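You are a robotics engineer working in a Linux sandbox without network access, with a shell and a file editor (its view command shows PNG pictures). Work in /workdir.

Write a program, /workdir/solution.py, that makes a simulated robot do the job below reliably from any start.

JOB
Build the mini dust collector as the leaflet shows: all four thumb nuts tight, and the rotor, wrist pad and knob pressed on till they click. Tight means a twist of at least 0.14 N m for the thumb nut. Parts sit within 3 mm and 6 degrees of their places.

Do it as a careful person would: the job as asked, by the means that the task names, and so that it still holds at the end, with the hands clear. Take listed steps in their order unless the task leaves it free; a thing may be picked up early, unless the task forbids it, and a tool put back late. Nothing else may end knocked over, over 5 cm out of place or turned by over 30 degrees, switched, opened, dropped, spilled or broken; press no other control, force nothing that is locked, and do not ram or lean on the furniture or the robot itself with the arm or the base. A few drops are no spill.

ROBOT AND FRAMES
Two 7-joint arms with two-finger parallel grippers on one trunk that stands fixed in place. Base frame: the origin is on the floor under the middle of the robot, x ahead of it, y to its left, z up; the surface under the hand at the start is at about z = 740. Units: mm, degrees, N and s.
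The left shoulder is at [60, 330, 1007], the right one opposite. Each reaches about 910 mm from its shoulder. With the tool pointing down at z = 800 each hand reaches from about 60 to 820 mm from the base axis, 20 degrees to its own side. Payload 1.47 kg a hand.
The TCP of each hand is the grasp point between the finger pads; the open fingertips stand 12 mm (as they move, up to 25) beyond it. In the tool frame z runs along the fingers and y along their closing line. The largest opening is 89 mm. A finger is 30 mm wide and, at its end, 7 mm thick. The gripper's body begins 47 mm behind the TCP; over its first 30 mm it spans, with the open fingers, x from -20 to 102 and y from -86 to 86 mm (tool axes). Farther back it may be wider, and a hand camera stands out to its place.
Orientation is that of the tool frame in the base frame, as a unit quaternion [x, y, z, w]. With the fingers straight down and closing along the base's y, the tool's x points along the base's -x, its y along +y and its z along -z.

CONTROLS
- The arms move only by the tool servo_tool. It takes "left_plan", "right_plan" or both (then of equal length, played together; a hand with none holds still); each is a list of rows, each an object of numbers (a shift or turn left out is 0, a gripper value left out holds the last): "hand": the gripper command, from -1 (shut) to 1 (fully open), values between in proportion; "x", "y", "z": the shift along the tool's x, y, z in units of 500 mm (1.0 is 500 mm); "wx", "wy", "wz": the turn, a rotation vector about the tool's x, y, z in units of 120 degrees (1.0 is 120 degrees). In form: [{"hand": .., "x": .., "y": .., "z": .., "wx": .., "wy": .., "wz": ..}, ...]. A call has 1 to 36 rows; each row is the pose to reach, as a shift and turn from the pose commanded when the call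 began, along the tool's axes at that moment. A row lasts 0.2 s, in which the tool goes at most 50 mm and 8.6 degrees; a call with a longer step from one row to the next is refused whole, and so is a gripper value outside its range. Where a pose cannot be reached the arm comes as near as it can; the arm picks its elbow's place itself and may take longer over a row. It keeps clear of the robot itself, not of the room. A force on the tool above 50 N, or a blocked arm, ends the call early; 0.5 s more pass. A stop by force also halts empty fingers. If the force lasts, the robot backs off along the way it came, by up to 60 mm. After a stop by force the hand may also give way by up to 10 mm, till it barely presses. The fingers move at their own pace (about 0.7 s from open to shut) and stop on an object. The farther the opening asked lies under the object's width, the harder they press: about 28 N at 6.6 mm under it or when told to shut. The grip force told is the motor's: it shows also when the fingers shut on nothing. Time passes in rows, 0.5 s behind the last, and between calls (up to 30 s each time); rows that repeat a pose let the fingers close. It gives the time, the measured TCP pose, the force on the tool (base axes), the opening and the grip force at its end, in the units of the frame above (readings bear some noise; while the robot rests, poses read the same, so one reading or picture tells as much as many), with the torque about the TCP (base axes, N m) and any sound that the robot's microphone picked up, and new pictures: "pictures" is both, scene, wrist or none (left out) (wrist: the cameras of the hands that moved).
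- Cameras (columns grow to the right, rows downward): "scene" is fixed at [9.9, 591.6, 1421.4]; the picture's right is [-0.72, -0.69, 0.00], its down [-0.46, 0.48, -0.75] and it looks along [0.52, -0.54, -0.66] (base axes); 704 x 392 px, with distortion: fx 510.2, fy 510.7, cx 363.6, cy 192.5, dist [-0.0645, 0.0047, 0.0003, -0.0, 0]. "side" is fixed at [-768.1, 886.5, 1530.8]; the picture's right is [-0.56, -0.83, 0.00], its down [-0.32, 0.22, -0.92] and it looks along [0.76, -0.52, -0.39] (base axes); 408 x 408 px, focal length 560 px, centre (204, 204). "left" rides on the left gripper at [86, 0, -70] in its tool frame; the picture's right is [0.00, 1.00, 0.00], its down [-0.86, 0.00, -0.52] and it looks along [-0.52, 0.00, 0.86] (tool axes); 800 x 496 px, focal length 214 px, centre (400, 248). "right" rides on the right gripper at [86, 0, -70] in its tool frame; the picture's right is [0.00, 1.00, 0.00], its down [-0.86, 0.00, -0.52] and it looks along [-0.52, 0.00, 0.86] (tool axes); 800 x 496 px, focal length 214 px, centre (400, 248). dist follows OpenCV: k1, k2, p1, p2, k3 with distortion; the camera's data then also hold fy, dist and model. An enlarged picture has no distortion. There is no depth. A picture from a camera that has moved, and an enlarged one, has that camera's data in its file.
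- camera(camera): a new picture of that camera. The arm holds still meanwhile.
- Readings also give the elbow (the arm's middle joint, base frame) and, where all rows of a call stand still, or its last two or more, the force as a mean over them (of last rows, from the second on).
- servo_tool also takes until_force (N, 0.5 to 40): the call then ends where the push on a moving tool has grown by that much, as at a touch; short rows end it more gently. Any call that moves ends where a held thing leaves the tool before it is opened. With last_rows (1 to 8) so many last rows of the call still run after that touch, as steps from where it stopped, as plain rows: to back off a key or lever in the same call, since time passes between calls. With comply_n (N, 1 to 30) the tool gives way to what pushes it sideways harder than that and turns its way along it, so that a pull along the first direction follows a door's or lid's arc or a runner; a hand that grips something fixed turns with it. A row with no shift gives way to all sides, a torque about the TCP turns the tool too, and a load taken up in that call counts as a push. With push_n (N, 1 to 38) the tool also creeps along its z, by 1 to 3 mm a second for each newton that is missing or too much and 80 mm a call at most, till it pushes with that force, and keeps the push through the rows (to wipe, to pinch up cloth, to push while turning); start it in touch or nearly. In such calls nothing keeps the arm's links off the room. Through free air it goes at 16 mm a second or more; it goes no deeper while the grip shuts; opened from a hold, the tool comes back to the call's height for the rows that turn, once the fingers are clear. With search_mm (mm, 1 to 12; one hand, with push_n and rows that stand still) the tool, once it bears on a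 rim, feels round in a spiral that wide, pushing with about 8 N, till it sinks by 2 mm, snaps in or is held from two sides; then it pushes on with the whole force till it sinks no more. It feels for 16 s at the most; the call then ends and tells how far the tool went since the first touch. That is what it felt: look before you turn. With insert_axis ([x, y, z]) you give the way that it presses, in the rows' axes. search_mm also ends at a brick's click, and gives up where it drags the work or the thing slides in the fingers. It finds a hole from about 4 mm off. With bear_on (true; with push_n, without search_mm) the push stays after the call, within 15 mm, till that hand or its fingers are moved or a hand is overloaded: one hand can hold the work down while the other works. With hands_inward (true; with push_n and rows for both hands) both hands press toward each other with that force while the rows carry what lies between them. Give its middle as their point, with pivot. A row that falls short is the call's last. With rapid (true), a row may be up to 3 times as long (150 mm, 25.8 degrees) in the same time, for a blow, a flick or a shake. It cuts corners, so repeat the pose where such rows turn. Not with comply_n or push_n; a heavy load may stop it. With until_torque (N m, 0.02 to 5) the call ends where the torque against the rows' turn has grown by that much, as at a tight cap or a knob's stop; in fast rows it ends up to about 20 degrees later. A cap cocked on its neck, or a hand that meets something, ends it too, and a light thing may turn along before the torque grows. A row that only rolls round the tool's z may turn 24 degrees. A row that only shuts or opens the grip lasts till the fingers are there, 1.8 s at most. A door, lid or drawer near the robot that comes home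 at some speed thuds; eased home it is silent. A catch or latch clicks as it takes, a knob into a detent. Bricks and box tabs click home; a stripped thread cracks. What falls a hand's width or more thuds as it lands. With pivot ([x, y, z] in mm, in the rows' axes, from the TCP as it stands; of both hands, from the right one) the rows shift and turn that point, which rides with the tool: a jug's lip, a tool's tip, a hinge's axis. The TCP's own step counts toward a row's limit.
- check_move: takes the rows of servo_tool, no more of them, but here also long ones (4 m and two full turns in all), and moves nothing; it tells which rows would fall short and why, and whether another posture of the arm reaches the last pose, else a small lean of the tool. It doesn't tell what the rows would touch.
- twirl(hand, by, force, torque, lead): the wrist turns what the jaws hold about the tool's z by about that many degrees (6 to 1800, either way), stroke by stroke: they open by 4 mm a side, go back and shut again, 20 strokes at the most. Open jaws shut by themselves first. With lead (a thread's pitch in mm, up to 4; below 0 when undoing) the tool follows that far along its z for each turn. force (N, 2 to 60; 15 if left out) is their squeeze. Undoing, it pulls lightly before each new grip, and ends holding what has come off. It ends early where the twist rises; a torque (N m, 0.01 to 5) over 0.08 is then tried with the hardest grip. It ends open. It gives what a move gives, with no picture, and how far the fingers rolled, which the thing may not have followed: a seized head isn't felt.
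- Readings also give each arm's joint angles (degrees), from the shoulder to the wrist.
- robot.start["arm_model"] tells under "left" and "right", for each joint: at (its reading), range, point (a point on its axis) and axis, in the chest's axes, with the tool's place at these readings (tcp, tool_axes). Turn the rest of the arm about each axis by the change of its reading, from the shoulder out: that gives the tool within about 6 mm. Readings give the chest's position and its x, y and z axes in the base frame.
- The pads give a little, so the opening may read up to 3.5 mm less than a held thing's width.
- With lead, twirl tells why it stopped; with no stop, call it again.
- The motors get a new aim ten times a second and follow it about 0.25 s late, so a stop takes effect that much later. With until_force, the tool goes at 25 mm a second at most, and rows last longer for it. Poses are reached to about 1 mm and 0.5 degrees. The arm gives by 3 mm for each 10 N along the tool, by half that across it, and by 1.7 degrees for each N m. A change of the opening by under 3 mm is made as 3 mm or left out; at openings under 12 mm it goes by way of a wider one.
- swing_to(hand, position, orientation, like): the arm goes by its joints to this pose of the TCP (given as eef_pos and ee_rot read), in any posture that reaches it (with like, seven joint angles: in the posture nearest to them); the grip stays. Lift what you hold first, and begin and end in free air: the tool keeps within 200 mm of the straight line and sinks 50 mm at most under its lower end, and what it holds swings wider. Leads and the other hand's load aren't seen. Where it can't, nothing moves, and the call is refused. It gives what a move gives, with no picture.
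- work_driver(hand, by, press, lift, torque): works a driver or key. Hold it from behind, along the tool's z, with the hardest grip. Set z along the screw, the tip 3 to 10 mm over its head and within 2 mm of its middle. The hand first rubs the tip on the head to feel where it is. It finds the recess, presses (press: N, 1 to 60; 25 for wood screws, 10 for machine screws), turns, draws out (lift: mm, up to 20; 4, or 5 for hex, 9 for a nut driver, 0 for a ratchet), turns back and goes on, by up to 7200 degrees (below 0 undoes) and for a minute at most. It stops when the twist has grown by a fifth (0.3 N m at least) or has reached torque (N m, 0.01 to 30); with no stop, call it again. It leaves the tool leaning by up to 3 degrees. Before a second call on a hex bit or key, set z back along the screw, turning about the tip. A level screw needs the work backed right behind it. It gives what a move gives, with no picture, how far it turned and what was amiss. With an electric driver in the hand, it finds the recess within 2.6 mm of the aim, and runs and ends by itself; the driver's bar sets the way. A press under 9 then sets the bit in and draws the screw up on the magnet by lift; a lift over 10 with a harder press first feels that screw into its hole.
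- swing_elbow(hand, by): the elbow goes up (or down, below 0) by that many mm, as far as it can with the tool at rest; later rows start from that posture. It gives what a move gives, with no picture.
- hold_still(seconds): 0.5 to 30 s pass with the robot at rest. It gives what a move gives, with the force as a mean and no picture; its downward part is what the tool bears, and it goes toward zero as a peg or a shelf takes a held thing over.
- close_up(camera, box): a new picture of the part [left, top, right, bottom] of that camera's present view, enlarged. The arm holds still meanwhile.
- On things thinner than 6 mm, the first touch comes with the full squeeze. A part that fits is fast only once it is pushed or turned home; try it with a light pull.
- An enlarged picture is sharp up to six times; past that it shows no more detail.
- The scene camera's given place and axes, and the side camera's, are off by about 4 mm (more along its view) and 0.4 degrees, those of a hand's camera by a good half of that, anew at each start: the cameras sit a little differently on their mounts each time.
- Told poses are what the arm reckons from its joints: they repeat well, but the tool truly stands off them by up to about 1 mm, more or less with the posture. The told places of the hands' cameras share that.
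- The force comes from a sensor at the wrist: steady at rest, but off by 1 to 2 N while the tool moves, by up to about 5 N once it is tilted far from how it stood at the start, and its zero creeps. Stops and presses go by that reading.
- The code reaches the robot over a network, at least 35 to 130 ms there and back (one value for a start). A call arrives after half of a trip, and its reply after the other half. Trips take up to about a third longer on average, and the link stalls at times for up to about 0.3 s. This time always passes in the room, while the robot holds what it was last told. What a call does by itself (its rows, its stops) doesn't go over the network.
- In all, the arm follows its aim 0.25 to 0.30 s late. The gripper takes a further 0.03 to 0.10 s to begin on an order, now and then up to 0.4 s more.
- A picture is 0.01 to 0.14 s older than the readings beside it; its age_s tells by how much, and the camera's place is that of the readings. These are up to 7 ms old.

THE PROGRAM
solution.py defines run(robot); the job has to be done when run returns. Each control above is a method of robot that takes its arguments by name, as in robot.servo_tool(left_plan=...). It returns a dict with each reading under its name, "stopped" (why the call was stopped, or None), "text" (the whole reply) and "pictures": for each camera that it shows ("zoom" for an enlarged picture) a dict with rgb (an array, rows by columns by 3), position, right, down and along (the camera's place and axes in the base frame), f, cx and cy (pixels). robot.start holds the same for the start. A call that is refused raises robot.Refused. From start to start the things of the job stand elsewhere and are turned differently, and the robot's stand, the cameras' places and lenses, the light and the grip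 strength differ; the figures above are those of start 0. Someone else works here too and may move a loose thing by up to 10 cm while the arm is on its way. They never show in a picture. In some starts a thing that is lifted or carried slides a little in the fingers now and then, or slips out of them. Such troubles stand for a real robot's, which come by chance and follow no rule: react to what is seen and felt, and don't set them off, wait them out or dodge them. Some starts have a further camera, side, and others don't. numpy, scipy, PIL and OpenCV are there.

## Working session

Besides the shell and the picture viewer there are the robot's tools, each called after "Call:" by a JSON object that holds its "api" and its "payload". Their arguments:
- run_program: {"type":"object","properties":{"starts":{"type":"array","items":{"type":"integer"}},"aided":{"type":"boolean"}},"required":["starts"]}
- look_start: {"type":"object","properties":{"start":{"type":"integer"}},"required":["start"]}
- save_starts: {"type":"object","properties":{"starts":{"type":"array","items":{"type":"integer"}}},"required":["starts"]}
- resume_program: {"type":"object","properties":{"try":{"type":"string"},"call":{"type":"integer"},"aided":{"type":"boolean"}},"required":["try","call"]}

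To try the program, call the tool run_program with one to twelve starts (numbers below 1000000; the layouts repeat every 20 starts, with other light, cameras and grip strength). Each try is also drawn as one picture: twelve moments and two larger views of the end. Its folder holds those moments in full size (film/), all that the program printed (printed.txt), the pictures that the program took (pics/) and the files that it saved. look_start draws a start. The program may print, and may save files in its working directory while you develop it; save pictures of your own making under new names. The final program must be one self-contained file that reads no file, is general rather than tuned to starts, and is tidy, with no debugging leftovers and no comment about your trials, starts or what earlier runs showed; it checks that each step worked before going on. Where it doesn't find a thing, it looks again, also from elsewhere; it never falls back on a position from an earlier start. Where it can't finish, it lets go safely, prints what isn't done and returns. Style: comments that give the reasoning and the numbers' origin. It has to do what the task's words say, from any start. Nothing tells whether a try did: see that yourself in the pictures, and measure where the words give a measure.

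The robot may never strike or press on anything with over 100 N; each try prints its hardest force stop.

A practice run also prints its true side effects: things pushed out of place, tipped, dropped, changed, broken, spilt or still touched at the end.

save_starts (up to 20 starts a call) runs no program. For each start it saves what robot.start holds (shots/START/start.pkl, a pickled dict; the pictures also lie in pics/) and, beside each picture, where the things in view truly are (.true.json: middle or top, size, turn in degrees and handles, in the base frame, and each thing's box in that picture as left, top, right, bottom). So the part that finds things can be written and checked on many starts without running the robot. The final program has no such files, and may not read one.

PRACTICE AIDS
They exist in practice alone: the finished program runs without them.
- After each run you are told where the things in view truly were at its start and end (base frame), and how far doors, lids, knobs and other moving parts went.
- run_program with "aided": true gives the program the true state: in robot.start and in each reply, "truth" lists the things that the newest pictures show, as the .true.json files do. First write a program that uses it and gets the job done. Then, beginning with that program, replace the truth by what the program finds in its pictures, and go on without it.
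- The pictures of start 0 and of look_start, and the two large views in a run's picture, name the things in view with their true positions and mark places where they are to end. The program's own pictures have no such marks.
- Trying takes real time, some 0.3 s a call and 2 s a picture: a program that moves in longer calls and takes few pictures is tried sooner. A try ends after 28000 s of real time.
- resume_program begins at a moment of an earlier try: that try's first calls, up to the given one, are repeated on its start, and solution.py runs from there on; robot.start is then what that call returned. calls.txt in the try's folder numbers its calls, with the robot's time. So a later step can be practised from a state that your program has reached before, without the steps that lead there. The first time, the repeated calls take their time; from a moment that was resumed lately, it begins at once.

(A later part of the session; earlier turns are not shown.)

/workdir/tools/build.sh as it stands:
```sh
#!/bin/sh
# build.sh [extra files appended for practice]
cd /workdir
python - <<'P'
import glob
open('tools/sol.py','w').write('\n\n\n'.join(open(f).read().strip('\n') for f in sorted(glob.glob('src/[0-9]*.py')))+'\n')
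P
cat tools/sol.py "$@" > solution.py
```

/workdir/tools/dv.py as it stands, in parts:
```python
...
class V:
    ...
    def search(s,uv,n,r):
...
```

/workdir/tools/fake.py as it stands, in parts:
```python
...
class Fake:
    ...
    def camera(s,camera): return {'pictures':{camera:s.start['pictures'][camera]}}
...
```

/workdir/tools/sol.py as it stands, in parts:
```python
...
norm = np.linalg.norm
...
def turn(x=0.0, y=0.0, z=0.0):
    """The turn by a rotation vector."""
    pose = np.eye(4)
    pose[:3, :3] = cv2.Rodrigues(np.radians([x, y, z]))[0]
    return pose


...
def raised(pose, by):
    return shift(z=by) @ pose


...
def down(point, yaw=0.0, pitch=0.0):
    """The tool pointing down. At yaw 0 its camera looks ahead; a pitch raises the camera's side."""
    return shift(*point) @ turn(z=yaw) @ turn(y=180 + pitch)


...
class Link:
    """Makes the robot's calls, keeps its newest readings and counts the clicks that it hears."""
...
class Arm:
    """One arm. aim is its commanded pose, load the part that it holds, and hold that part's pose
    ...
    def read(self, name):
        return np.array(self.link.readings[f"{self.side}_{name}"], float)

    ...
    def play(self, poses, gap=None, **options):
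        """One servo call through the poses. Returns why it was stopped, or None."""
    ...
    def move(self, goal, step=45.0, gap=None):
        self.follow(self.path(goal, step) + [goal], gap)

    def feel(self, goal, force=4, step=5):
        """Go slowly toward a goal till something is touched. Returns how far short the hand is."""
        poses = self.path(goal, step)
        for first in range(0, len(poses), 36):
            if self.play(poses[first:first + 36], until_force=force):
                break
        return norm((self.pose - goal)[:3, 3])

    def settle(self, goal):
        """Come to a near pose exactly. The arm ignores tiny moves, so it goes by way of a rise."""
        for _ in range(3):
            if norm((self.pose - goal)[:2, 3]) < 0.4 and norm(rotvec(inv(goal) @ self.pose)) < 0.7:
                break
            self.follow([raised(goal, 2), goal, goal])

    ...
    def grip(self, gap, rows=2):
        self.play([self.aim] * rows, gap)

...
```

```bash
cd /workdir && cmp solution.py bak/clean_020.py && echo same; cat tools/slips.py; cat src/dev_drop.py; cat src/dev_log.py src/dev_trace.py; ls runs | tail -40
```

```text
same
import glob,re,sys
for f in sorted(glob.glob(f'/workdir/runs/{sys.argv[1]}_*/log.txt')):
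    L=open(f).read().split('\n')
    for i,l in enumerate(L):
        if l.startswith('#') and 'left the tool' in l or 'TROUBLE' in l and 'slipped' in l:
            j=max(k for k in range(i) if L[k].startswith('>> take_hold'))
            g=[k for k in range(j,i) if L[k].startswith('#') and re.search(r' n\d g(0|1\d) ',L[k])] or [j]
            p=lambda s:re.search(r' p (\[.*?\])',s)[1] if ' p [' in s else ''
            print(f.split('/')[3],i+1,L[j].split()[2],L[g[-1]].split()[1],p(L[g[-1]]),'->',l.split()[1],p(l),*re.findall(r' n\d+ |row \d+',l))
def _drops():
    """practice only: let go of parts on their way, to try the recovery"""
    g=globals(); rng=np.random.default_rng(); st=dict(n={},armed=None,lost=None,fails=0)
    LIMIT=dict(damper=2,frame=1,nut=3,rotor=2,cover=1,filter=2,grille=2,knob=2,pad=2)
    f0=Arm.follow
    def follow(self,poses,gap=None):
        if st['armed'] and self.load and len(poses)>5:
            k=st['armed']; st['armed']=None; st['n'][k]=st['n'].get(k,0)+1; st['lost']=k; st['fails']=-1
            i=int(len(poses)*rng.random()**.6); i=max(1,min(i,len(poses)-2)); w=min(self.gap+30,WIDEST)
            if i>3: f0(self,poses[:i-2])
            rows=poses[max(i-2,0) if i>3 else 0:i+2]; plan=[]
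            for j,p in enumerate(rows):
                c=inv(self.aim)@p; plan.append(dict(zip(("x","y","z","wx","wy","wz"),np.concatenate([c[:3,3]/500,rotvec(c)/120]).tolist())))
                if j>=len(rows)-2: plan[-1]['hand']=float(2*w/WIDEST-1)
            self.link.call('servo_tool',**{self.side+'_plan':plan}); self.aim=self.pose
            say('DROP',k,i,len(poses),apply(poses[i-1]@self.hold,self.load.shape.middle).round())
            raise Trouble('dropped for practice')
        return f0(self,poses,gap)
    Arm.follow=follow
    s0=Builder.set_in
    def set_in(self,arm,step,seat):
        if st['n'].get(step.kind,0)<LIMIT[step.kind] and rng.random()<(.35 if step.kind in('damper','nut') else .7): st['armed']=step.kind
        try: return s0(self,arm,step,seat)
        finally: st['armed']=None
    Builder.set_in=set_in
    t0=Looker.take_stock
    def take_stock(self):
        t0(self); k=st['lost']; st['lost']=None; R=self.link.robot
        if k and R.truth:
            R.camera(camera='scene'); T=[t for t in R.truth if t['name']==NAME[k]]
            say('TRUE',k,*[f"{t['centre']} y{t['yaw']} t{t['tilt']} {t['foot_top_z']}" for t in T])
            if len(T)==1 and (T[0]['tilt']>8 or T[0]['foot_top_z'][0]>748):
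                th=Thing(k,shift(*T[0]['centre'])@shift(*-SHAPES[k].middle)); keep=self.scene.things
                self.scene.things=[t for t in keep if t.kind!=k]+[Thing(k,raised(th.pose,T[0]['foot_top_z'][1]-T[0]['centre'][2]-SHAPES[k].middle[2]))]
                try: self.pair(th); say('PAIR',k,R._n)
                except Trouble: pass
                pickle.dump(([(t.kind,t.pose,t.built_in) for t in keep],np.packbits(self.scene.mats),np.packbits(self.scene.bare),[a.height_error for a in sorted(self.arms,key=lambda a:a.side)],T[0]),open(f'scene{R._n}.pkl','wb'))
                self.scene.things=keep
    Looker.take_stock=take_stock
    fit0=Builder.fit
    def fit(self,step,attempt,clicks):
        if attempt==0: st['fails']=0
        try: return fit0(self,step,attempt,clicks)
        except Trouble:
            st['fails']+=1
            if st['fails']<3: raise
            say('SKIP',step.name); _print('SKIP',step.name); self.free_hands()
            if step.kind in('frame','cover'): raise RuntimeError('stop')
    Builder.fit=fit
    g['_print']=print; g['print']=say
_drops()


# ================================================================ practice only
import pickle, time, traceback, builtins
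np.set_printoptions(precision=2, suppress=True, linewidth=200)
NAME={'base':'collector base','cover':'collector cover','frame':'fan frame','grille':'grille','filter':'pleated filter','rotor':'fan rotor','knob':'speed knob','nut':'thumb nut','damper':'rubber damper','pad':'wrist pad'}
_LOG=[None]
def say(*a):
    if _LOG[0] is None: _LOG[0]=open('log.txt','w')
    builtins.print(*a,file=_LOG[0],flush=True)
class Spy:
    def __init__(s,robot):
        s._r=robot; s.start=robot.start; s._f=open('calls.pkl','wb'); s._n=0; s._keep('start',{},robot.start); s.truth=robot.start.get('truth')
    def _keep(s,name,kw,r):
        if isinstance(r,dict):
            r=dict(r); r['pictures']={c:{k:v for k,v in p.items() if k!='rgb'}|{'sum':int(np.asarray(p['rgb']).sum(dtype=np.int64))} for c,p in r.get('pictures',{}).items()}
        pickle.dump((name,kw,r),s._f); s._f.flush()
    def __getattr__(s,name):
        f=getattr(s._r,name)
        if name=='Refused': return f
        def g(**kw):
            s._n+=1
            try: r=f(**kw)
            except s._r.Refused as e:
                s._keep(name,kw,str(e)); say(f'#{s._n}',name,'REFUSED',e); raise
            s._keep(name,kw,r)
            if r.get('truth'): s.truth=r['truth']
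            h=kw.get('hand') or ('left' if 'left_plan' in kw else 'right' if 'right_plan' in kw else None)
            if name=='hold_still': h=getattr(s,'_h','left')
            if h and name!='check_move':
                s.__dict__['_h']=h
                extra=[l for l in r['text'].split('\n') if l and not l.startswith(('left_','right_','time_s','chest','left joints','right joints','stopped'))]
                rows=kw.get(h+'_plan',[{}]); R=np.eye(4);R[:3,:3]=Rotation.from_quat(r[h+'_ee_rot']).as_matrix()
                say(f'#{s._n} {r["time_s"]}s {h[0]}',name if name!='servo_tool' else f'n{len(rows)}'+(f' g{(rows[-1]["hand"]+1)*44.4:.0f}' if 'hand' in rows[-1] else ''),
                    *[f'{k}={v}' for k,v in kw.items() if not k.endswith('_plan') and k!='hand'],'p',r[h+'_eef_pos'],f'y{yaw_of(R):.1f} t{180-tilt_of(R):.1f} q{r[h+"_joint angles"][6]:.0f}','F',r[h+'_contact_force'],'T',r[h+'_ft_torque'],'gap',r[h+'_finger_gap'],r[h+'_grip_force'],*(['STOP',r['stopped'].split('; the commanded')[0].replace('stopped in ','').replace('the force on the tool changed by as much as was asked','touch')] if r['stopped'] else []),*extra)
            else: say(f'#{s._n}',name,*kw.values() if name!='check_move' else [r['text']])
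            return r
        return g
    _h='left'
def true_poses(truth):
    T={}
    for k,n in NAME.items():
        T[k]=[shift(*t['centre'][:2],t['foot_top_z'][0])@turn(z=t['yaw']) for t in truth if t['name']==n and not t['tilt']]
    return T
_main=globals().get('run')
def run(robot):
    t0=time.time()
    try: (globals().get('explore') or _main)(Spy(robot))
    except Exception: say(traceback.format_exc()); builtins.print(traceback.format_exc()[-300:])
    say('real time',round(time.time()-t0),'cpu',round(time.process_time()))
def _trace():
    g=globals(); short=lambda P:f"{P[:3,3].round(2)} y{yaw_of(P):.1f} t{tilt_of(P):.1f}"
    kind_of={id(s):k for k,s in SHAPES.items()}; quiet=[0]
    f0=g['fit_pose']
    def fit(shape,pose,views,slack,reach=2.0,axes=np.eye(4)):
        P,s=f0(shape,pose,views,slack,reach,axes)
        if not quiet[0] and id(shape) in kind_of:
            d=(apply(P,shape.middle)-apply(pose,shape.middle))@axes[:3,:3]
            say('   fit',kind_of[id(shape)],short(P),'d',d.round(2),(rotvec(P@inv(pose))@axes[:3,:3]).round(1),f's{s:.2f} n{sum(len(v.edges(shape,P)[0]) for v in views)}','R'+str(rotvec(P).round(1)))
        return P,s
    g['fit_pose']=fit
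    def hush(f,after=None):
        def w(*a,**k):
            quiet[0]+=1
            try: r=f(*a,**k)
            finally: quiet[0]-=1
            if after: after(a,r)
            return r
        return w
    g['locate']=hush(g['locate'],lambda a,r:say('   locate',a[0],short(r[0]),f'moved {norm((r[0]-a[1])[:3,3]):.1f} s{r[1]:.2f}','R'+str(rotvec(r[0]).round(1))))
    Survey.find=hush(Survey.find,lambda a,r:say('   find',a[2],*[t.middle.round() for t in r]))
    def name(x):
        if isinstance(x,Pick): return f'{x.thing.kind} {x.arm.side} cost{x.cost:.1f} p{x.grasp.pitch:.0f} o{x.grasp.offset} open{x.opening:.0f} {short(x.tool)}'
        return x.side if isinstance(x,Arm) else x.name if isinstance(x,Step) else x.kind if isinstance(x,Thing) else ''
    def wrap_(cls,n):
        f=getattr(cls,n)
        def w(self,*a):
            say('>>',n,*[name(x) for x in a],f'cpu{time.process_time():.0f}')
            try: r=f(self,*a)
            except Trouble as e:
                if not getattr(e,'said',0): e.said=1; say('!! TROUBLE',n,e)
                raise
            if n in('inspect','twist'): say('<<',n,round(r,3))
            if n=='gauge_height': say('CORR',self.active.side,-self.active.height_error)
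            if n=='measure_hold': say('<< hold',a[0].load.kind,a[0].hold[:3,3].round(2),rotvec(inv(self.last_pick.grasp.tool)@inv(a[0].hold)).round(1),'foot on work',apply(inv(self.scene.work.pose)@a[0].pose@a[0].hold,(0,0,0)).round(2))
            return r
        setattr(cls,n,w)
    for n in('take_stock','scan','scan_work','inspect'): wrap_(Looker,n)
    for n in('take_hold','measure_hold','put_down','pull_base','gauge_height','set_in','tighten','twist','press','fit','free_hands'): wrap_(Builder,n)
_trace()
014_start213
014_start214
014_start217
014_start219
015_x208
017_start224
017_start225
017_start226
017_start229
017_start230
017_start231
017_start232
017_start236
017_start238
017_start239
019_start244
019_start245
019_start246
019_start249
019_start250
019_start251
019_start252
019_start254
019_start256
019_start257
019_start258
019_start259
020_start260
020_start261
020_start262
020_start263
020_start267
020_start268
020_start273
020_start274
020_start275
020_start277
020_start278
020_start279
021_start277
```

```bash
cd /workdir && cat tools/ev.py; export PYTHONPATH=$PYTHONPATH:tools; grep -h -E '^(DROP|TRUE)' runs/017_*/log.txt runs/016_*/log.txt runs/015_*/log.txt 2>/dev/null | cut -c1-200 | head -80
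```

```text
"""events(run glob): drops with the survey after them and the truth"""
from data import *
def tpose(t): return shift(*t['centre'])@turn(z=t['yaw'])@shift(*-SHAPES[KIND[t['name']]].middle)
def events(g):
    for d in sorted(glob.glob(f'/workdir/runs/{g}')):
        ls=open(d+'/log.txt').read().split('\n');L=None
        for i,l in enumerate(ls):
            if l.startswith('TRUE'):
                if L is None: L=calls(d);M=mounts(d,L)
                num=lambda x:int(x.split()[0][1:]);k=l.split()[1]
                j=max(a for a in range(i) if ls[a].startswith('>> take_stock'))
                cams=[num(x) for x in ls[j:i] if re.match(r'#\d+ camera (left|right)',x)][:6]
                last=next(x for x in ls[j::-1] if re.match(r'#\d+ [\d.]+s',x) and ' p [' in x);at=np.array(eval(re.search(r' p (\[.*?\])',last)[1]))
                n=max(num(x) for x in ls[j:i] if x.startswith('#'));T=[t for t in L[n][2]['truth'] if t['name'] in KIND]
                j0=max(a for a in range(j) if ls[a].startswith('>> take_hold'));n0=min(num(x) for x in ls[j0:] if ' close_up' in x);T0=[t for t in L[n0][2]['truth'] if t['name']==NAME[k]]
                C=[t for t in T if t['name']==NAME[k]]
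                if not C: continue
                t=max(C,key=lambda t:min([norm(np.subtract(t['centre'],u['centre'])) for u in T0]+[99])-norm(t['centre']-at)/100)
                e=next((a for a in range(i+1,len(ls)) if ls[a].startswith(('>> take_hold','>> take_stock'))),len(ls));z=[num(x) for x in ls[i:e] if ' close_up' in x]
                yield dict(id=f'{d.split("start")[1]}:{i+1}',d=d,kind=k,t=t,T=T,at=at,L=L,M=M,cams=cams,zooms=z,found=[x for x in ls[j:i] if x.startswith('   find '+k)][:1])
def best_pair(e):
    P=[[view(e['L'],e['M'],i) for i in e['zooms'][a:a+2]] for a in range(0,len(e['zooms'])-1,2)];c=np.array(e['t']['centre'])
    P=[p for p in P if all(v.shows(c[None])[0] for v in p)]
    return (P[-1] if e['kind'] not in('nut','damper') else min(P,key=lambda p:norm(p[0].project(c)-[400,248]))) if P else None
if __name__=='__main__':
    for e in events(sys.argv[1]):
        f=[np.array([float(x) for x in m.split()]) for m in re.findall(r'\[(.*?)\]',e['found'][0])] if e['found'] else []
        d=min(((x-e['t']['centre']) for x in f),key=norm,default=None)
        if d is None or norm(d)>5: print(e['id'],e['kind'],e['t']['centre'],'t',e['t']['tilt'],'from hand',round(norm((e['at']-e['t']['centre'])[:2])),'find err',d)
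DROP damper 5 17 [455. 140. 789.]
TRUE damper [495.0, 302.0, 749.0] y-153.0 t26 [739.0, 759.0] [416.0, 257.0, 752.0] y-72.0 t0 [746.0, 758.0] [489.0, -25.0, 758.0] y14.0 t0 [752.0, 764.0] [458.0, 155.0, 747.0] y176.0 t90 [737.0, 758.0
DROP damper 28 45 [391. -39. 776.]
TRUE damper [376.0, -38.0, 747.0] y92.0 t90 [737.0, 758.0] [571.0, -30.0, 758.0] y-4.0 t0 [752.0, 764.0] [489.0, -25.0, 758.0] y14.0 t0 [752.0, 764.0] [458.0, 155.0, 747.0] y176.0 t90 [737.0, 758.0]
TRUE frame [589.0, 64.0, 756.0] y-91.0 t0 [746.0, 766.0]
DROP cover 1 19 [ 481. -283.  794.]
TRUE cover [478.0, -284.0, 780.0] y-88.0 t0 [740.0, 820.0]
TRUE filter [459.0, -415.0, 752.0] y174.0 t0 [746.0, 759.0]
DROP filter 3 33 [ 476. -378.  776.]
TRUE filter [477.0, -375.0, 752.0] y173.0 t0 [746.0, 759.0]
DROP grille 23 35 [ 562. -173.  839.]
TRUE grille [568.0, -219.0, 748.0] y121.0 t0 [740.0, 756.0]
DROP grille 4 13 [ 568. -219.  839.]
TRUE grille [567.0, -227.0, 748.0] y117.0 t0 [740.0, 756.0]
DROP damper 3 16 [455. 220. 775.]
TRUE damper [457.0, 347.0, 749.0] y1.0 t28 [740.0, 758.0] [463.0, 216.0, 747.0] y-137.0 t90 [737.0, 758.0] [544.0, 349.0, 746.0] y43.0 t0 [740.0, 752.0] [377.0, 349.0, 746.0] y147.0 t0 [740.0, 752.0]
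DROP damper 22 25 [510.  43. 812.]
TRUE damper [457.0, 347.0, 749.0] y1.0 t28 [740.0, 758.0] [463.0, 216.0, 747.0] y-137.0 t90 [737.0, 758.0] [544.0, 349.0, 746.0] y43.0 t0 [740.0, 752.0] [513.0, 39.0, 746.0] y139.0 t0 [740.0, 752.0]
DROP nut 12 16 [510.  61. 810.]
TRUE nut [497.0, 310.0, 754.0] y-90.0 t0 [746.0, 762.0] [511.0, 40.0, 751.0] y-178.0 t90 [738.0, 764.0] [541.0, 310.0, 754.0] y-90.0 t0 [746.0, 762.0] [541.0, 262.0, 754.0] y-90.0 t0 [746.0, 762.0]
DROP nut 8 21 [574. 193. 777.]
TRUE nut [571.0, 223.0, 752.0] y96.0 t158 [740.0, 764.0] [511.0, 40.0, 751.0] y-178.0 t90 [738.0, 764.0] [541.0, 310.0, 754.0] y-90.0 t0 [746.0, 762.0] [513.0, 1.0, 792.0] y-33.0 t0 [784.0, 800.0]
DROP rotor 15 23 [590.  65. 826.]
TRUE rotor [544.0, 81.0, 760.0] y3.0 t0 [746.0, 774.0]
DROP rotor 9 19 [591.  65. 826.]
TRUE rotor [591.0, 58.0, 764.0] y-30.0 t11 [741.0, 788.0]
DROP cover 8 17 [ 468. -138.  848.]
TRUE cover [473.0, -139.0, 802.0] y-98.0 t20 [740.0, 865.0]
DROP damper 15 19 [526. -18. 801.]
TRUE damper [528.0, -18.0, 752.0] y52.0 t0 [746.0, 758.0] [567.0, 124.0, 749.0] y86.0 t33 [740.0, 759.0] [475.0, 248.0, 746.0] y149.0 t0 [740.0, 752.0] [476.0, 146.0, 746.0] y-152.0 t0 [740.0, 752.0]
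DROP frame 10 13 [586. -81. 815.]
TRUE frame [575.0, -81.0, 766.0] y-20.0 t8 [749.0, 784.0]
DROP nut 11 17 [545.   5. 788.]
TRUE nut [596.0, 209.0, 754.0] y-90.0 t0 [746.0, 762.0] [574.0, -35.0, 755.0] y121.0 t82 [743.0, 768.0] [640.0, 209.0, 754.0] y-90.0 t0 [746.0, 762.0] [640.0, 161.0, 754.0] y-90.0 t0 [746.0, 762.0]
DROP nut 14 16 [526. -49. 814.]
TRUE nut [526.0, -51.0, 766.0] y-152.0 t5 [757.0, 775.0] [574.0, -35.0, 755.0] y121.0 t82 [743.0, 768.0] [640.0, 209.0, 754.0] y-90.0 t0 [746.0, 762.0] [640.0, 161.0, 754.0] y-90.0 t0 [746.0, 762.0]
DROP nut 13 15 [531. -50. 814.]
TRUE nut [611.0, 9.0, 754.0] y161.0 t0 [746.0, 762.0] [574.0, -35.0, 755.0] y121.0 t82 [743.0, 768.0] [640.0, 209.0, 754.0] y-90.0 t0 [746.0, 762.0] [529.0, -35.0, 755.0] y-172.0 t57 [738.0, 771.0]
DROP cover 17 19 [ 532. -132.  851.]
TRUE cover [534.0, -150.0, 807.0] y-101.0 t26 [740.0, 873.0]
DROP damper 26 39 [ 447. -127.  830.]
TRUE damper [620.0, 21.0, 758.0] y176.0 t0 [752.0, 764.0] [538.0, 21.0, 758.0] y83.0 t0 [752.0, 764.0] [577.0, -135.0, 747.0] y6.0 t90 [737.0, 758.0] [479.0, 350.0, 749.0] y99.0 t29 [739.0, 759.0]
DROP damper 34 44 [447.   4. 776.]
TRUE damper [620.0, 21.0, 758.0] y176.0 t0 [752.0, 764.0] [538.0, 21.0, 758.0] y83.0 t0 [752.0, 764.0] [577.0, -135.0, 747.0] y6.0 t90 [737.0, 758.0] [427.0, -10.0, 746.0] y-87.0 t180 [740.0, 752.0]
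DROP frame 9 11 [585.  -2. 816.]
TRUE frame [588.0, -5.0, 786.0] y3.0 t36 [749.0, 823.0]
DROP damper 14 18 [510. -49. 801.]
TRUE damper [466.0, 134.0, 746.0] y113.0 t0 [740.0, 752.0] [476.0, 236.0, 746.0] y24.0 t0 [740.0, 752.0] [511.0, -53.0, 752.0] y-175.0 t0 [746.0, 758.0] [676.0, 146.0, 752.0] y123.0 t0 [746.0, 758.0]
DROP damper 7 20 [533.  94. 775.]
TRUE damper [525.0, 112.0, 747.0] y-132.0 t90 [737.0, 758.0] [476.0, 236.0, 746.0] y24.0 t0 [740.0, 752.0] [511.0, -53.0, 752.0] y-175.0 t0 [746.0, 758.0] [676.0, 146.0, 752.0] y123.0 t0 [746.0, 758.0
DROP frame 18 24 [535.  66. 816.]
TRUE frame [530.0, 64.0, 765.0] y1.0 t11 [746.0, 784.0]
DROP nut 22 30 [400. -68. 778.]
TRUE nut [441.0, 320.0, 754.0] y-84.0 t0 [746.0, 762.0] [588.0, 18.0, 792.0] y58.0 t0 [784.0, 800.0] [417.0, -97.0, 748.0] y141.0 t180 [740.0, 756.0] [506.0, 15.0, 792.0] y-12.0 t0 [784.0, 800.0]
TRUE filter [517.0, -191.0, 746.0] y93.0 t0 [740.0, 753.0]
DROP filter 13 18 [ 564. -105.  840.]
TRUE filter [563.0, -83.0, 826.0] y89.0 t0 [820.0, 833.0]
DROP grille 10 33 [ 610. -321.  783.]
TRUE grille [611.0, -320.0, 753.0] y-129.0 t4 [740.0, 766.0]
DROP damper 17 22 [463.  27. 779.]
TRUE damper [547.0, 310.0, 747.0] y176.0 t90 [737.0, 758.0] [463.0, 26.0, 752.0] y-13.0 t0 [746.0, 758.0] [407.0, 207.0, 746.0] y149.0 t0 [740.0, 752.0] [446.0, 179.0, 747.0] y-6.0 t90 [737.0, 758.0]
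DROP damper 13 24 [543.  82. 784.]
TRUE damper [547.0, 310.0, 747.0] y176.0 t90 [737.0, 758.0] [543.0, 82.0, 752.0] y32.0 t0 [746.0, 758.0] [495.0, -20.0, 758.0] y112.0 t0 [752.0, 764.0] [446.0, 179.0, 747.0] y-6.0 t90 [737.0, 758.0]
DROP frame 5 30 [612. 325. 784.]
TRUE frame [614.0, 317.0, 762.0] y-147.0 t13 [740.0, 784.0]
DROP nut 12 19 [568.  60. 777.]
TRUE nut [568.0, 55.0, 754.0] y-76.0 t0 [746.0, 762.0] [494.0, -21.0, 792.0] y-10.0 t0 [784.0, 800.0] [591.0, 258.0, 754.0] y-95.0 t0 [746.0, 762.0] [569.0, 229.0, 754.0] y78.0 t0 [746.0, 762.0]
DROP filter 23 27 [ 548. -125.  838.]
TRUE filter [548.0, -129.0, 826.0] y-90.0 t0 [820.0, 833.0]
DROP filter 17 32 [ 515. -315.  776.]
TRUE filter [515.0, -313.0, 746.0] y-107.0 t0 [740.0, 753.0]
DROP grille 11 30 [ 665. -259.  791.]
TRUE grille [657.0, -253.0, 748.0] y61.0 t0 [740.0, 756.0]
DROP damper 7 17 [532.  61. 791.]
TRUE damper [587.0, 120.0, 746.0] y100.0 t0 [740.0, 752.0] [455.0, 135.0, 746.0] y83.0 t0 [740.0, 752.0] [512.0, 208.0, 752.0] y-160.0 t0 [746.0, 758.0] [534.0, 59.0, 752.0] y-54.0 t0 [746.0, 758.0]
DROP damper 19 35 [595. 101. 775.]
TRUE damper [595.0, 101.0, 746.0] y-24.0 t0 [740.0, 752.0] [503.0, -98.0, 758.0] y46.0 t0 [752.0, 764.0] [586.0, -103.0, 758.0] y129.0 t0 [752.0, 764.0] [534.0, 59.0, 752.0] y-54.0 t0 [746.0, 758.0]
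DROP damper 15 17 [525.  65. 812.]
TRUE damper [526.0, 57.0, 756.0] y-128.0 t90 [746.0, 767.0] [430.0, 268.0, 747.0] y174.0 t90 [737.0, 758.0] [462.0, 398.0, 746.0] y151.0 t0 [740.0, 752.0] [537.0, 271.0, 746.0] y5.0 t0 [740.0, 752.0]
DROP damper 5 21 [475. 337. 780.]
```

```bash
cd /workdir && cat src/ex7.py; ls runs/021_start277 runs/020_start277; cat runs/021_start277/printed.txt | head -30; cat runs/020_start277/printed.txt | head -40; grep -n -i 'left the tool\|thud' runs/020_start277/calls.txt | head
```

```text
def run(robot):
    r = robot.start
    print(r["time_s"], r["stopped"], [r["left_" + k] for k in ("eef_pos", "ee_rot", "finger_gap", "grip_force")], r.get("heard"))
    for k in range(8):
        t = robot.camera(camera="left")
        print(t.get("time_s"), [(x["centre"], x["tilt"]) for x in t.get("truth", []) if "knob" in x["name"]])
        print(robot.hold_still(seconds=0.5).get("heard"), end=" ")
runs/020_start277:
calls.txt
film
film.png
pics
printed.txt
solution.py

runs/021_start277:
calls.txt
film
film.png
pics
printed.txt
solution.py
1361.0 stopped in row 5 (left hand): the held thing left the tool; the commanded pose is now the measured one [[546.1, 122.6, 808.2], [0.915, -0.405, -0.001, -0.002], 0.0, 23.0] None
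None [([484.0, 140.0, 752.0], 90)]
thud, thud None [([275.0, 17.0, 17.0], 41)]
None None [([241.0, -10.0, 12.0], 90)]
None None [([241.0, -10.0, 12.0], 90)]
None None [([241.0, -10.0, 12.0], 90)]
None None [([241.0, -10.0, 12.0], 90)]
None None [([241.0, -10.0, 12.0], 90)]
None None [([241.0, -10.0, 12.0], 90)]
None filter: the right arm was stopped: stopped in row 19 (right hand): the held thing left the tool; the commanded pose is now the measured one
grille: the right arm was stopped: stopped in row 20 (right hand): the held thing left the tool; the commanded pose is now the measured one
knob: the left arm was stopped: stopped in row 5 (left hand): the held thing left the tool; the commanded pose is now the measured one
knob: the knob is out of reach
knob: the knob is out of reach
knob: the knob is out of reach
knob: the knob is no longer where it was
knob: the knob is out of reach
knob: the knob is out of reach
knob: the knob is out of reach
knob: the knob is out of reach
knob: the knob is out of reach
Giving up: 10 attempts at the knob failed.
Not done: knob, wrist pad
```

```bash
cd /workdir && export PYTHONPATH=$PYTHONPATH:tools; python - <<'E'
import glob,re,numpy as np
# how far forced drops of small parts went, against their height
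for f in sorted(glob.glob('runs/017_*/log.txt')):
    L=open(f).read().split('\n'); last=None; prev={}
    for l in L:
        if l.startswith('DROP'): last=l
        if l.startswith('TRUE') and last:
            k=l.split()[1]
            if k in('knob','nut','pad') and last.split()[1]==k:
                p=np.array([float(x) for x in re.search(r'\[(.*)\]',last)[1].split()])
                C=[(np.array(eval(a)),b) for a,b in re.findall(r'(\[[^\]]*\]) y\S+ t(\d+)',l)]
                if C:
                    c,t=min(C,key=lambda c:np.linalg.norm((c[0]-p)[:2]))
                    print(f[5:18],k,p,'->',c,'t',t,'went',round(np.linalg.norm((c-p)[:2])))
                else: print(f,k,p,'gone')
            last=None
E
python tools/slips.py 019; python tools/slips.py 014
```

```text
017_start225/ nut [510.  61. 810.] -> [511.  40. 751.] t 90 went 21
017_start225/ nut [574. 193. 777.] -> [571. 223. 752.] t 158 went 30
017_start226/ nut [545.   5. 788.] -> [574. -35. 755.] t 82 went 49
017_start226/ nut [526. -49. 814.] -> [526. -51. 766.] t 5 went 2
017_start226/ nut [531. -50. 814.] -> [529. -35. 755.] t 57 went 15
017_start231/ nut [400. -68. 778.] -> [417. -97. 748.] t 180 went 34
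017_start232/ nut [568.  60. 777.] -> [568.  55. 754.] t 0 went 5
017_start238/ nut [573. 162. 777.] -> [546. 160. 754.] t 180 went 27
017_start238/ nut [617.  20. 820.] -> [620.  44. 792.] t 0 went 24
017_start239/ nut [528.  -9. 777.] -> [517. -42. 752.] t 157 went 35
017_start239/ nut [408.  35. 793.] -> [407.  30. 782.] t 0 went 5
017_start239/ knob [432.  98. 777.] -> [429.  99. 753.] t 27 went 3
017_start239/ knob [ 380. -147.  849.] -> [ 378. -146.  828.] t 0 went 2
017_start239/ pad [361.  36. 798.] -> [361.  32. 754.] t 0 went 4
017_start239/ pad [388. -81. 856.] -> [390. -90. 833.] t 22 went 9
019_start245 203 damper 225.6s [456.9, 351.2, 769.9] -> 227.8s [445.2, 261.8, 798.2]  n20  row 7
019_start245 1011 grille 1235.4s [624.1, -456.7, 775.6] -> 1237.0s [612.3, -387.4, 799.8]  n20  row 5
019_start245 1062 grille 1310.5s [619.5, -436.9, 775.8] -> 1312.8s [602.9, -336.1, 799.5]  n20  row 6
019_start246 417 nut 438.8s [530.4, 185.8, 774.9] -> 440.8s [532.7, 82.1, 812.2]  n14  row 7
019_start246 756 nut 897.9s [639.8, 209.5, 774.2] -> 899.6s [592.2, 153.1, 797.1]  n20  row 5
019_start256 123 damper take_hold  -> 159.5s [455.0, 134.8, 766.4]  n5  row 5
019_start257 195 damper 218.7s [608.7, 309.8, 772.4] -> 220.7s [552.3, 226.0, 796.0]  n20  row 7
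019_start258 766 nut 929.3s [548.7, 311.2, 775.1] -> 936.1s [617.3, 70.2, 840.8]  n12  row 6
019_start258 842 nut 1072.9s [575.9, 154.7, 772.6] -> 1076.1s [574.7, 155.4, 807.6]  n20  row 11
014_start202 276 frame 284.4s [669.8, 39.1, 775.0] -> 286.0s [651.5, 13.4, 808.1]  n15  row 4
014_start203 184 damper 205.2s [483.0, 260.7, 767.0] -> 210.6s [466.1, -121.3, 833.2]  n3  row 1
014_start207 114 damper take_hold  -> 148.6s [450.0, 284.0, 773.8]  n2  row 2
014_start207 1045 filter 1306.3s [433.7, -447.9, 774.8] -> 1308.2s [455.1, -359.4, 806.8]  n20  row 7
014_start207 1273 pad 1545.0s [583.3, 271.3, 775.1] -> 1547.3s [529.3, 146.2, 806.4]  n20  row 9
014_start208 111 damper 144.5s [480.5, 184.8, 772.4] -> 146.9s [493.8, 53.6, 810.4]  n15  row 9
014_start208 784 nut 996.6s [546.0, 259.3, 775.1] -> 999.9s [398.4, 74.8, 806.4]  n20  row 14
014_start208 1181 filter 1512.5s [446.6, -514.5, 775.2] -> 1515.2s [481.0, -347.2, 811.9]  n20  row 11
014_start208 1407 grille 1760.0s [607.3, -514.7, 774.7] -> 1761.6s [598.8, -467.9, 813.5]  n20  row 5
014_start214 274 damper take_hold  -> 346.9s [566.9, 517.4, 767.0]  n2  row 2
014_start214 276 damper 346.9s [566.9, 517.4, 767.0] -> 348.4s [566.6, 517.4, 809.8]  n20  row 4
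014_start217 220 damper take_hold  -> 230.8s [591.3, 228.4, 769.3]  n2  row 2
014_start217 976 knob 1144.2s [720.0, 354.4, 770.3] -> 1148.8s [572.5, 63.7, 862.0]  n20  row 20
014_start219 351 damper take_hold  -> 534.9s [361.4, 267.0, 768.1]  n2  row 2
```

```bash
cd /workdir && grep -n -E '>> (fit|tighten|twist)|<< twist|CORR' runs/019_start250/log.txt | head -40; cat tools/ln.sh; ls src/ex*; cat src/ex6.py 2>/dev/null | head -40
```

```text
53:CORR right -0.7346982416016772
74:CORR right -0.8723863678756061
87:CORR left -0.2266116438896688
88:>> fit damper 1   cpu19
161:>> fit damper 2   cpu27
202:>> fit damper 3   cpu31
246:>> fit damper 4   cpu34
295:>> fit fan frame   cpu37
350:>> fit thumb nut 1   cpu40
394:>> tighten thumb nut 1 nut cpu44
452:>> twist left   cpu44
461:<< twist 0.2
472:>> fit thumb nut 2   cpu45
513:>> tighten thumb nut 2 nut cpu47
554:>> twist left   cpu48
562:<< twist 0.2
573:>> fit thumb nut 3   cpu48
614:>> tighten thumb nut 3 nut cpu50
659:>> twist left   cpu50
669:<< twist 0.25
680:>> fit thumb nut 4   cpu51
751:>> tighten thumb nut 4 nut cpu55
805:>> twist right   cpu55
814:<< twist 0.22
825:>> fit rotor   cpu56
906:>> fit cover   cpu60
962:>> fit filter   cpu63
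1007:>> fit grille   cpu65
1055:>> fit knob   cpu67
1167:>> fit wrist pad   cpu71
#!/bin/bash
# ln.sh START FROMLINE TOLINE [width] : compact log between line numbers, without travel and survey calls
d=$(ls -d /workdir/runs/*_start$1 | tail -1)
sed -n $2,$3p $d/log.txt | grep -v "close_up\|camera \| g89 \| n3 p \|^>> meas\|fit base\|fit cover\|>> scan_work\|>> free_h" | sed -E 's/ T \[[^]]*\]//; s/until_force=/uf/; s/, /,/g; s/ +/ /g; s/\((left|right) hand\): //; s/ [0-9.]+s ([lr]) / \1 /' | cut -c1-${4:-160}
src/ex1.py
src/ex2.py
src/ex3.py
src/ex4.py
src/ex5.py
src/ex6.py
src/ex7.py
src/ex_lib.py
def explore(robot):
    b=Builder(robot)
    def q(a,t): say('Q',t,a.side,a.pose[:3,3].round(1),a.read('joint angles').round(),a.read('elbow').round(),b.link.readings['time_s'])
    def reset(a):
        like=[-a.sign*a.outward(a.pose[:3,3]),-20,0,130,0,70,a.sign*a.roll(a.pose)]
        try: b.link.call('swing_to',hand=a.side,position=a.read('eef_pos').tolist(),orientation=a.read('ee_rot').tolist(),like=[float(x) for x in like]); a.aim=a.pose
        except robot.Refused: pass
        q(a,'reset')
    def up(a):
        try: b.link.call('swing_elbow',hand=a.side,by=150)
        except robot.Refused: pass
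        q(a,'   up')
    say(str(robot.start['arm_model']['left'])[:1500])
    for a in b.arms:
        q(a,'start')
        point=(330,560*a.sign,1000); travel(b.scene,a,down(point,a.outward(point)-60*a.sign)); q(a,'park'); reset(a)
    for a in b.arms:
      s=a.sign
      for use in(0,1):
        for way in (2,0):
            for x,y in STATIONS:
                point=(x,y*s-60,1030); yaw=(-90*s,0,90*s)[way]
                travel(b.scene,a,down(point,yaw)); q(a,'st')
                if use: up(a)
        for x,y,z,yaw in((448,172,858,-80),(602,245,852,-80),(400,264,850,-100),(593,146,851,-100),(540,20,968,160),(504,-79,968,160),(350,250,850,-160),(600,0,850,147)):
            try: travel(b.scene,a,down((x,y*s,z),yaw*s))
            except Trouble as e: say(e)
            q(a,'w')
            if use: up(a)
        point=(330,560*a.sign,1000); travel(b.scene,a,down(point,a.outward(point)-60*a.sign)); q(a,'park'); reset(a)
```

```bash
cd /workdir; cmp solution.py bak/clean_020.py && echo same; sed -n '448,464p;803,830p' runs/019_start250/log.txt | cut -c1-190; grep -A3 '>> twist' runs/019_start250/log.txt | cut -c1-150
```

```text
same
#281 564.2s l n2 g0 p [509.3, -103.7, 812.0] y-104.2 t0.0 q124 F [-0.2, -0.1, -0.1] T [0.05, -0.04, 0.0] gap 21.3 27.7
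#282 565.2s l n11 until_torque=0.07 p [509.3, -103.4, 812.0] y-121.1 t0.1 q108 F [0.4, 0.1, 0.0] T [-0.03, 0.03, -0.06] gap 21.3 27.4 STOP row 3 (left hand): the torque grew by the amount as
#283 566.4s l n2 g32 p [509.3, -103.4, 812.0] y-121.1 t0.1 q108 F [-0.1, 0.0, -0.3] T [0.0, -0.01, 0.0] gap 31.6 0.1
#284 567.2s l n1 p [509.1, -103.4, 811.7] y-103.6 t0.1 q124 F [0.0, -0.2, 0.1] T [0.03, 0.01, 0.0] gap 31.6 0.1
>> twist left   cpu44
#285 568.4s l n2 g0 p [509.0, -103.7, 811.8] y-104.1 t0.2 q123 F [-0.5, -0.2, 0.5] T [0.0, -0.09, -0.06] gap 22.1 28.2
#286 569.6s l n3 p [509.0, -103.7, 811.8] y-109.0 t0.1 q119 F [0.4, -1.4, -0.1] T [-0.04, -0.02, 0.12] gap 22.1 27.9
#287 570.8s l n3 p [508.9, -103.7, 811.8] y-113.9 t0.1 q114 F [-0.4, -0.2, 0.1] T [0.05, 0.0, 0.11] gap 22.1 28.3
#288 572.1s l n3 p [508.8, -103.7, 811.8] y-119.1 t0.2 q110 F [-0.2, -0.5, -0.2] T [0.06, -0.06, 0.06] gap 21.6 28.2
#289 573.3s l n3 p [508.8, -103.6, 811.8] y-123.9 t0.2 q105 F [-1.2, 0.9, 1.1] T [0.1, 0.02, 0.03] gap 21.6 28.2
#290 574.5s l n3 p [508.8, -103.5, 811.8] y-128.7 t0.0 q101 F [0.0, 0.1, 0.0] T [0.02, 0.07, 0.2] gap 21.3 27.8
#291 575.6s l n2 g32 p [508.8, -103.5, 811.8] y-129.2 t0.1 q100 F [-0.1, 0.0, -0.1] T [0.0, -0.02, 0.0] gap 31.6 0.1
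#292 576.6s l n2 p [508.8, -103.5, 812.5] y-103.8 t0.1 q123 F [-0.3, -0.2, 0.1] T [0.03, -0.04, 0.01] gap 31.6 0.1
<< twist 0.2
>> inspect left thumb nut 1 nut cpu44
>> scan_work left cpu44
#293 578.8s l n7 g89 p [425.3, -116.0, 959.1] y-80.0 t10.1 q147 F [-0.1, -0.1, -0.2] T [0.0, -0.01, 0.0] gap 88.8 0.1
#544 1053.0s r n2 g32 p [588.2, -190.4, 812.4] y-112.4 t0.1 q-47 F [-0.3, 0.0, -0.4] T [-0.01, -0.04, 0.01] gap 31.6 0.1
#545 1054.2s r n3 p [588.1, -191.1, 811.9] y-45.0 t0.3 q-109 F [-0.3, 0.2, -0.4] T [-0.03, -0.03, 0.0] gap 31.6 0.0
>> twist right   cpu55
#546 1055.3s r n3 p [588.6, -189.6, 812.7] y-45.5 t0.2 q-108 F [-0.2, -0.2, -0.3] T [0.03, -0.01, 0.0] gap 31.6 0.0
#547 1056.5s r n3 p [588.7, -190.1, 812.6] y-45.0 t0.3 q-109 F [-0.3, 0.0, -0.3] T [-0.01, -0.02, 0.01] gap 31.6 0.1
#548 1057.7s r n2 g0 p [588.5, -190.3, 812.5] y-45.0 t0.3 q-109 F [-0.2, -0.4, -0.2] T [0.04, 0.0, 0.05] gap 22.1 28.2
#549 1058.9s r n3 p [588.5, -190.3, 812.5] y-50.2 t0.3 q-104 F [-1.3, -0.6, 0.5] T [-0.05, -0.06, -0.03] gap 21.6 28.1
#550 1060.1s r n3 p [588.4, -190.2, 812.5] y-54.7 t0.3 q-100 F [0.3, 0.5, 0.1] T [-0.1, -0.01, 0.18] gap 21.3 27.7
#551 1061.3s r n3 p [588.4, -190.2, 812.5] y-59.7 t0.3 q-96 F [-0.7, 0.2, 0.1] T [-0.01, -0.19, 0.23] gap 21.6 27.6
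#552 1062.5s r n2 g32 p [588.4, -190.2, 812.5] y-60.3 t0.3 q-95 F [-0.4, 0.2, 0.1] T [-0.04, -0.04, 0.01] gap 31.6 0.1
#553 1063.3s r n1 p [588.2, -189.8, 812.6] y-45.4 t0.3 q-109 F [-0.4, -0.1, -0.3] T [0.0, -0.05, 0.01] gap 31.6 0.1
<< twist 0.22
>> inspect right thumb nut 4 nut cpu55
>> scan_work right cpu55
#554 1065.6s r n8 g89 p [586.5, -71.9, 967.9] y-40.1 t0.0 q-105 F [-0.2, 0.1, 0.0] T [-0.03, -0.02, 0.01] gap 88.8 0.1
#555 close_up right [211, 83, 440, 312]
#556 1067.7s r n7 g89 p [464.3, -216.3, 968.5] y-40.1 t0.1 q-129 F [-0.3, 0.1, -0.1] T [-0.02, -0.03, 0.01] gap 88.8 0.1
#557 close_up right [358, 84, 586, 311]
   fit base [ 527.46 -145.93  739.72] y-92.8 t0.0 d [ 0.27 -0.06  0.11] [-0.  0. -0.] s0.72 n423 R[ -0.    0.  -92.8]
   fit base [ 527.45 -145.91  739.69] y-92.8 t0.0 d [-0.    0.02 -0.03] [-0.  0. -0.] s0.74 n423 R[ -0.    0.  -92.8]
   fit nut [ 588.56 -190.01  784.48] y12.1 t0.8 d [-0.19  0.17  0.79] [ 0.  -0.8 -0.1] s0.88 n326 R[-0.1 -0.8 12.1]
<< inspect 0.795
>> fit rotor   cpu56
>> scan rotor cpu56
#558 1073.0s r n20 p [397.2, -372.6, 986.2] y171.7 t0.2 q-13 F [-0.3, 0.5, -0.5] T [-0.08, -0.04, 0.01] gap 88.8 0.0
#559 1077.6s r n20 p [329.7, -529.7, 1001.1] y23.3 t0.1 q98 F [-0.5, 0.2, -0.2] T [-0.05, -0.05, 0.01] gap 88.8 0.2
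#560 1079.4s r swing_to position=[329.7, -529.7, 1001.1] orientation=[-0.202, 0.979, 0.001, 0.0] like=[-36.54861320444495, -20.0, 0.0, 130.0, 0.0, 70.0, 120.06358879241579] p [329.6, -529.8,
#561 1083.3s l n16 g89 p [433.4, -21.6, 859.0] y-100.3 t0.1 q134 F [0.0, 0.1, 0.3] T [-0.03, 0.01, 0.01] gap 88.8 0.0
>> twist left   cpu44
#285 568.4s l n2 g0 p [509.0, -103.7, 811.8] y-104.1 t0.2 q123 F [-0.5, -0.2, 0.5] T [0.0, -0.09, -0.06] gap 22.1 28.2
#286 569.6s l n3 p [509.0, -103.7, 811.8] y-109.0 t0.1 q119 F [0.4, -1.4, -0.1] T [-0.04, -0.02, 0.12] gap 22.1 27.9
#287 570.8s l n3 p [508.9, -103.7, 811.8] y-113.9 t0.1 q114 F [-0.4, -0.2, 0.1] T [0.05, 0.0, 0.11] gap 22.1 28.3
--
>> twist left   cpu48
#359 704.8s l n3 p [591.9, -107.1, 811.8] y-99.4 t0.2 q122 F [-0.2, -0.1, -0.4] T [0.02, -0.04, 0.0] gap 31.6 0.1
#360 706.0s l n3 p [591.6, -106.9, 811.8] y-99.4 t0.2 q122 F [-0.1, -0.4, -0.1] T [0.06, -0.02, 0.0] gap 31.6 0.0
#361 707.2s l n3 p [591.5, -106.7, 812.5] y-99.4 t0.2 q122 F [0.1, -0.3, -0.2] T [0.04, 0.01, 0.0] gap 31.6 0.0
--
>> twist left   cpu50
#436 847.8s l n3 p [505.0, -185.7, 813.1] y-109.4 t0.1 q118 F [0.1, -0.4, -0.2] T [0.06, 0.01, -0.01] gap 31.6 0.1
#437 849.0s l n2 g0 p [505.2, -185.7, 813.1] y-109.4 t0.1 q118 F [-0.3, 0.0, 0.0] T [-0.02, -0.14, 0.03] gap 21.3 28.4
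#438 850.1s l n3 p [505.2, -185.7, 813.1] y-114.1 t0.1 q114 F [-0.2, 0.4, 1.0] T [0.12, 0.12, 0.01] gap 21.3 27.5
--
>> twist right   cpu55
#546 1055.3s r n3 p [588.6, -189.6, 812.7] y-45.5 t0.2 q-108 F [-0.2, -0.2, -0.3] T [0.03, -0.01, 0.0] gap 31.6 0.0
#547 1056.5s r n3 p [588.7, -190.1, 812.6] y-45.0 t0.3 q-109 F [-0.3, 0.0, -0.3] T [-0.01, -0.02, 0.01] gap 31.6 0.1
#548 1057.7s r n2 g0 p [588.5, -190.3, 812.5] y-45.0 t0.3 q-109 F [-0.2, -0.4, -0.2] T [0.04, 0.0, 0.05] gap 22.1 28.2
```

```bash
cd /workdir && cat > src/ex8.py <<'E'


def run(robot):
    link = Link(robot); arm = Arm(link, "right")
    def nuts():
        t = robot.camera(camera="scene")["truth"]
        return [(x["centre"], x["yaw"]) for x in t if "nut" in x["name"]]
    before = nuts(); print(before)
    near = min(before, key=lambda n: norm(np.subtract(n[0][:2], (588.4, -190.2))))
    off = np.subtract((588.4, -190.2), near[0][:2])
    for c, _ in before:
        w = down((*(c[:2] + off), 812.4), -60)
        arm.move(raised(w, 60), gap=32); arm.feel(w, 3, 3); arm.settle(w)
        zero = arm.read("ft_torque")[2]; arm.grip(0); T = []
        for k in range(15):
            arm.play([arm.aim @ turn(z=3)] * 3); T.append(round(float(arm.read("ft_torque")[2] - zero), 2))
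        arm.grip(32); arm.move(raised(arm.aim, 60))
        print(c, T)
    arm.move(down((400, -350, 980), -60))
    print(nuts())
E
sh tools/build.sh src/ex8.py
```

```text
(no output)
```

Call:
{"api": "resume_program", "payload": {"try": "019_start250", "call": 557, "aided": true}}

```text
start 250: the program ran to its end; ended at 1188 s after 88 calls; force stops 0; side effects: none; picture: runs/022_start250/film.png
truly, at the start (base frame, mm): collector base middle [656.0, -156.0, 767.0], turned -93.0 degrees; rubber damper middle [466.0, 134.0, 746.0], turned 113.0 degrees; rubber damper middle [476.0, 236.0, 746.0], turned 24.0 degrees; rubber damper middle [561.0, 158.0, 752.0], turned 126.0 degrees; rubber damper middle [676.0, 146.0, 752.0], turned 123.0 degrees; fan frame middle [628.0, 4.0, 756.0], turned -89.0 degrees; collector cover middle [635.0, -318.0, 780.0], turned -90.0 degrees; pleated filter middle [519.0, -540.0, 752.0], turned -100.0 degrees; grille middle [724.0, -516.0, 754.0], turned -148.0 degrees; thumb nut middle [596.0, 209.0, 754.0], turned -90.0 degrees; thumb nut middle [596.0, 161.0, 754.0], turned -90.0 degrees; thumb nut middle [640.0, 209.0, 754.0], turned -90.0 degrees; thumb nut middle [640.0, 161.0, 754.0], turned -90.0 degrees; fan rotor middle [499.0, 1.0, 760.0], turned -89.0 degrees; wrist pad middle [714.0, 185.0, 754.0], turned -90.0 degrees; speed knob middle [677.0, 185.0, 754.0], turned -90.0 degrees
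truly, at the end (base frame, mm): collector base middle [527.0, -146.0, 767.0], turned -93.0 degrees; rubber damper middle [592.0, -108.0, 758.0], turned -138.0 degrees; rubber damper middle [587.0, -190.0, 758.0], turned 36.0 degrees; rubber damper middle [509.0, -104.0, 758.0], turned 62.0 degrees; rubber damper middle [505.0, -186.0, 758.0], turned 45.0 degrees; fan frame middle [548.0, -147.0, 774.0], turned -3.0 degrees; collector cover middle [635.0, -318.0, 780.0], turned -90.0 degrees; pleated filter middle [519.0, -540.0, 752.0], turned -100.0 degrees; grille middle [724.0, -516.0, 754.0], turned -148.0 degrees; thumb nut middle [510.0, -104.0, 792.0], turned 149.0 degrees; thumb nut middle [592.0, -108.0, 792.0], turned -150.0 degrees; thumb nut middle [506.0, -186.0, 792.0], turned -86.0 degrees; thumb nut middle [588.0, -190.0, 792.0], turned 164.0 degrees; fan rotor middle [499.0, 1.0, 760.0], turned -89.0 degrees; wrist pad middle [714.0, 186.0, 754.0], turned -91.0 degrees; speed knob middle [677.0, 186.0, 754.0], turned -91.0 degrees
[([510.0, -104.0, 792.0], 156.0), ([592.0, -108.0, 792.0], -142.0), ([506.0, -186.0, 792.0], -84.0), ([588.0, -190.0, 792.0], 168.0)]
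[510.0, -104.0, 792.0] [0.06, 0.03, 0.08, 0.16, 0.22, 0.25, 0.29, 0.2, 0.14, 0.17, 0.11, 0.08, 0.1, 0.07, 0.09]
[592.0, -108.0, 792.0] [0.02, 0.07, 0.17, 0.16, 0.18, 0.32, 0.26, 0.15, 0.13, 0.15, 0.13, 0.11, 0.0, 0.08, 0.15]
[506.0, -186.0, 792.0] [0.06, 0.08, 0.12, 0.16, 0.29, 0.19, 0.19, 0.2, 0.09, 0.08, 0.11, 0.06, 0.08, 0.19, 0.23]
[588.0, -190.0, 792.0] [0.3, 0.26, 0.23, 0.19, 0.17, 0.13, 0.11, 0.08, 0.03, 0.12, 0.22, 0.29, 0.11, 0.16, 0.15]
[([510.0, -104.0, 792.0], 149.0), ([592.0, -108.0, 792.0], -150.0), ([506.0, -186.0, 792.0], -86.0), ([588.0, -190.0, 792.0], 164.0)]
```

```bash
cd /workdir && sh tools/build.sh && cmp solution.py bak/clean_020.py && echo restored; grep -n -E ' 13[4-6][0-9]\.[0-9] ?s' runs/020_start277/calls.txt | cut -c1-220 | head -30; head -3 runs/020_start277/calls.txt | cut -c1-200; ls runs/020_start277/pics | wc -l; ls runs/021_start277/pics runs/021_start277/film
```

```text
restored
712:712 1341.1 s servo_tool
713:713 1341.2 s close_up
714:714 1345.6 s servo_tool
715:715 1348.8 s servo_tool
716:716 1348.9 s close_up
717:717 1350.2 s servo_tool
718:718 1352.8 s servo_tool
719:719 1354.6 s servo_tool
720:720 1359.6 s servo_tool
721:721 1361.0 s servo_tool
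722:722 1365.7 s servo_tool
723:723 1365.8 s camera
724:724 1367.9 s servo_tool
725:725 1368.1 s camera
1 4.8 s servo_tool
2 9.3 s servo_tool
3 11.0 s servo_tool
436
runs/021_start277/film:
00_0s.png
01_44s.png
02_111s.png
03_156s.png
04_215s.png
05_343s.png
06_472s.png
07_721s.png
08_846s.png
09_991s.png
10_1226s.png
11_1370s.png

runs/021_start277/pics:
783_left.json
783_left.png
785_left.json
785_left.png
787_left.json
787_left.png
789_left.json
789_left.png
791_left.json
791_left.png
793_left.json
793_left.png
795_left.json
795_left.png
797_left.json
797_left.png
```

```bash
cd /workdir && ls runs/020_start277/pics | grep png | awk -F_ '$1>=765 && $1<=795' | tr '\n' ' '; python - <<'E'
import cv2,numpy as np,glob
a=cv2.imread('/workdir/runs/021_start277/pics/783_left.png'); b=cv2.imread('/workdir/runs/021_start277/film/11_1370s.png')
print(a.shape,b.shape)
b=cv2.resize(b,(int(b.shape[1]*496/b.shape[0]),496))
cv2.imwrite('/workdir/pics/k277.png',np.hstack([a,b]))
E
```

```text
766_zoom.png 768_zoom.png 770_zoom.png 772_zoom.png 775_zoom.png 783_left.png 785_left.png 787_left.png 790_right.png 792_right.png 794_right.png (496, 800, 3) (400, 640, 3)
```

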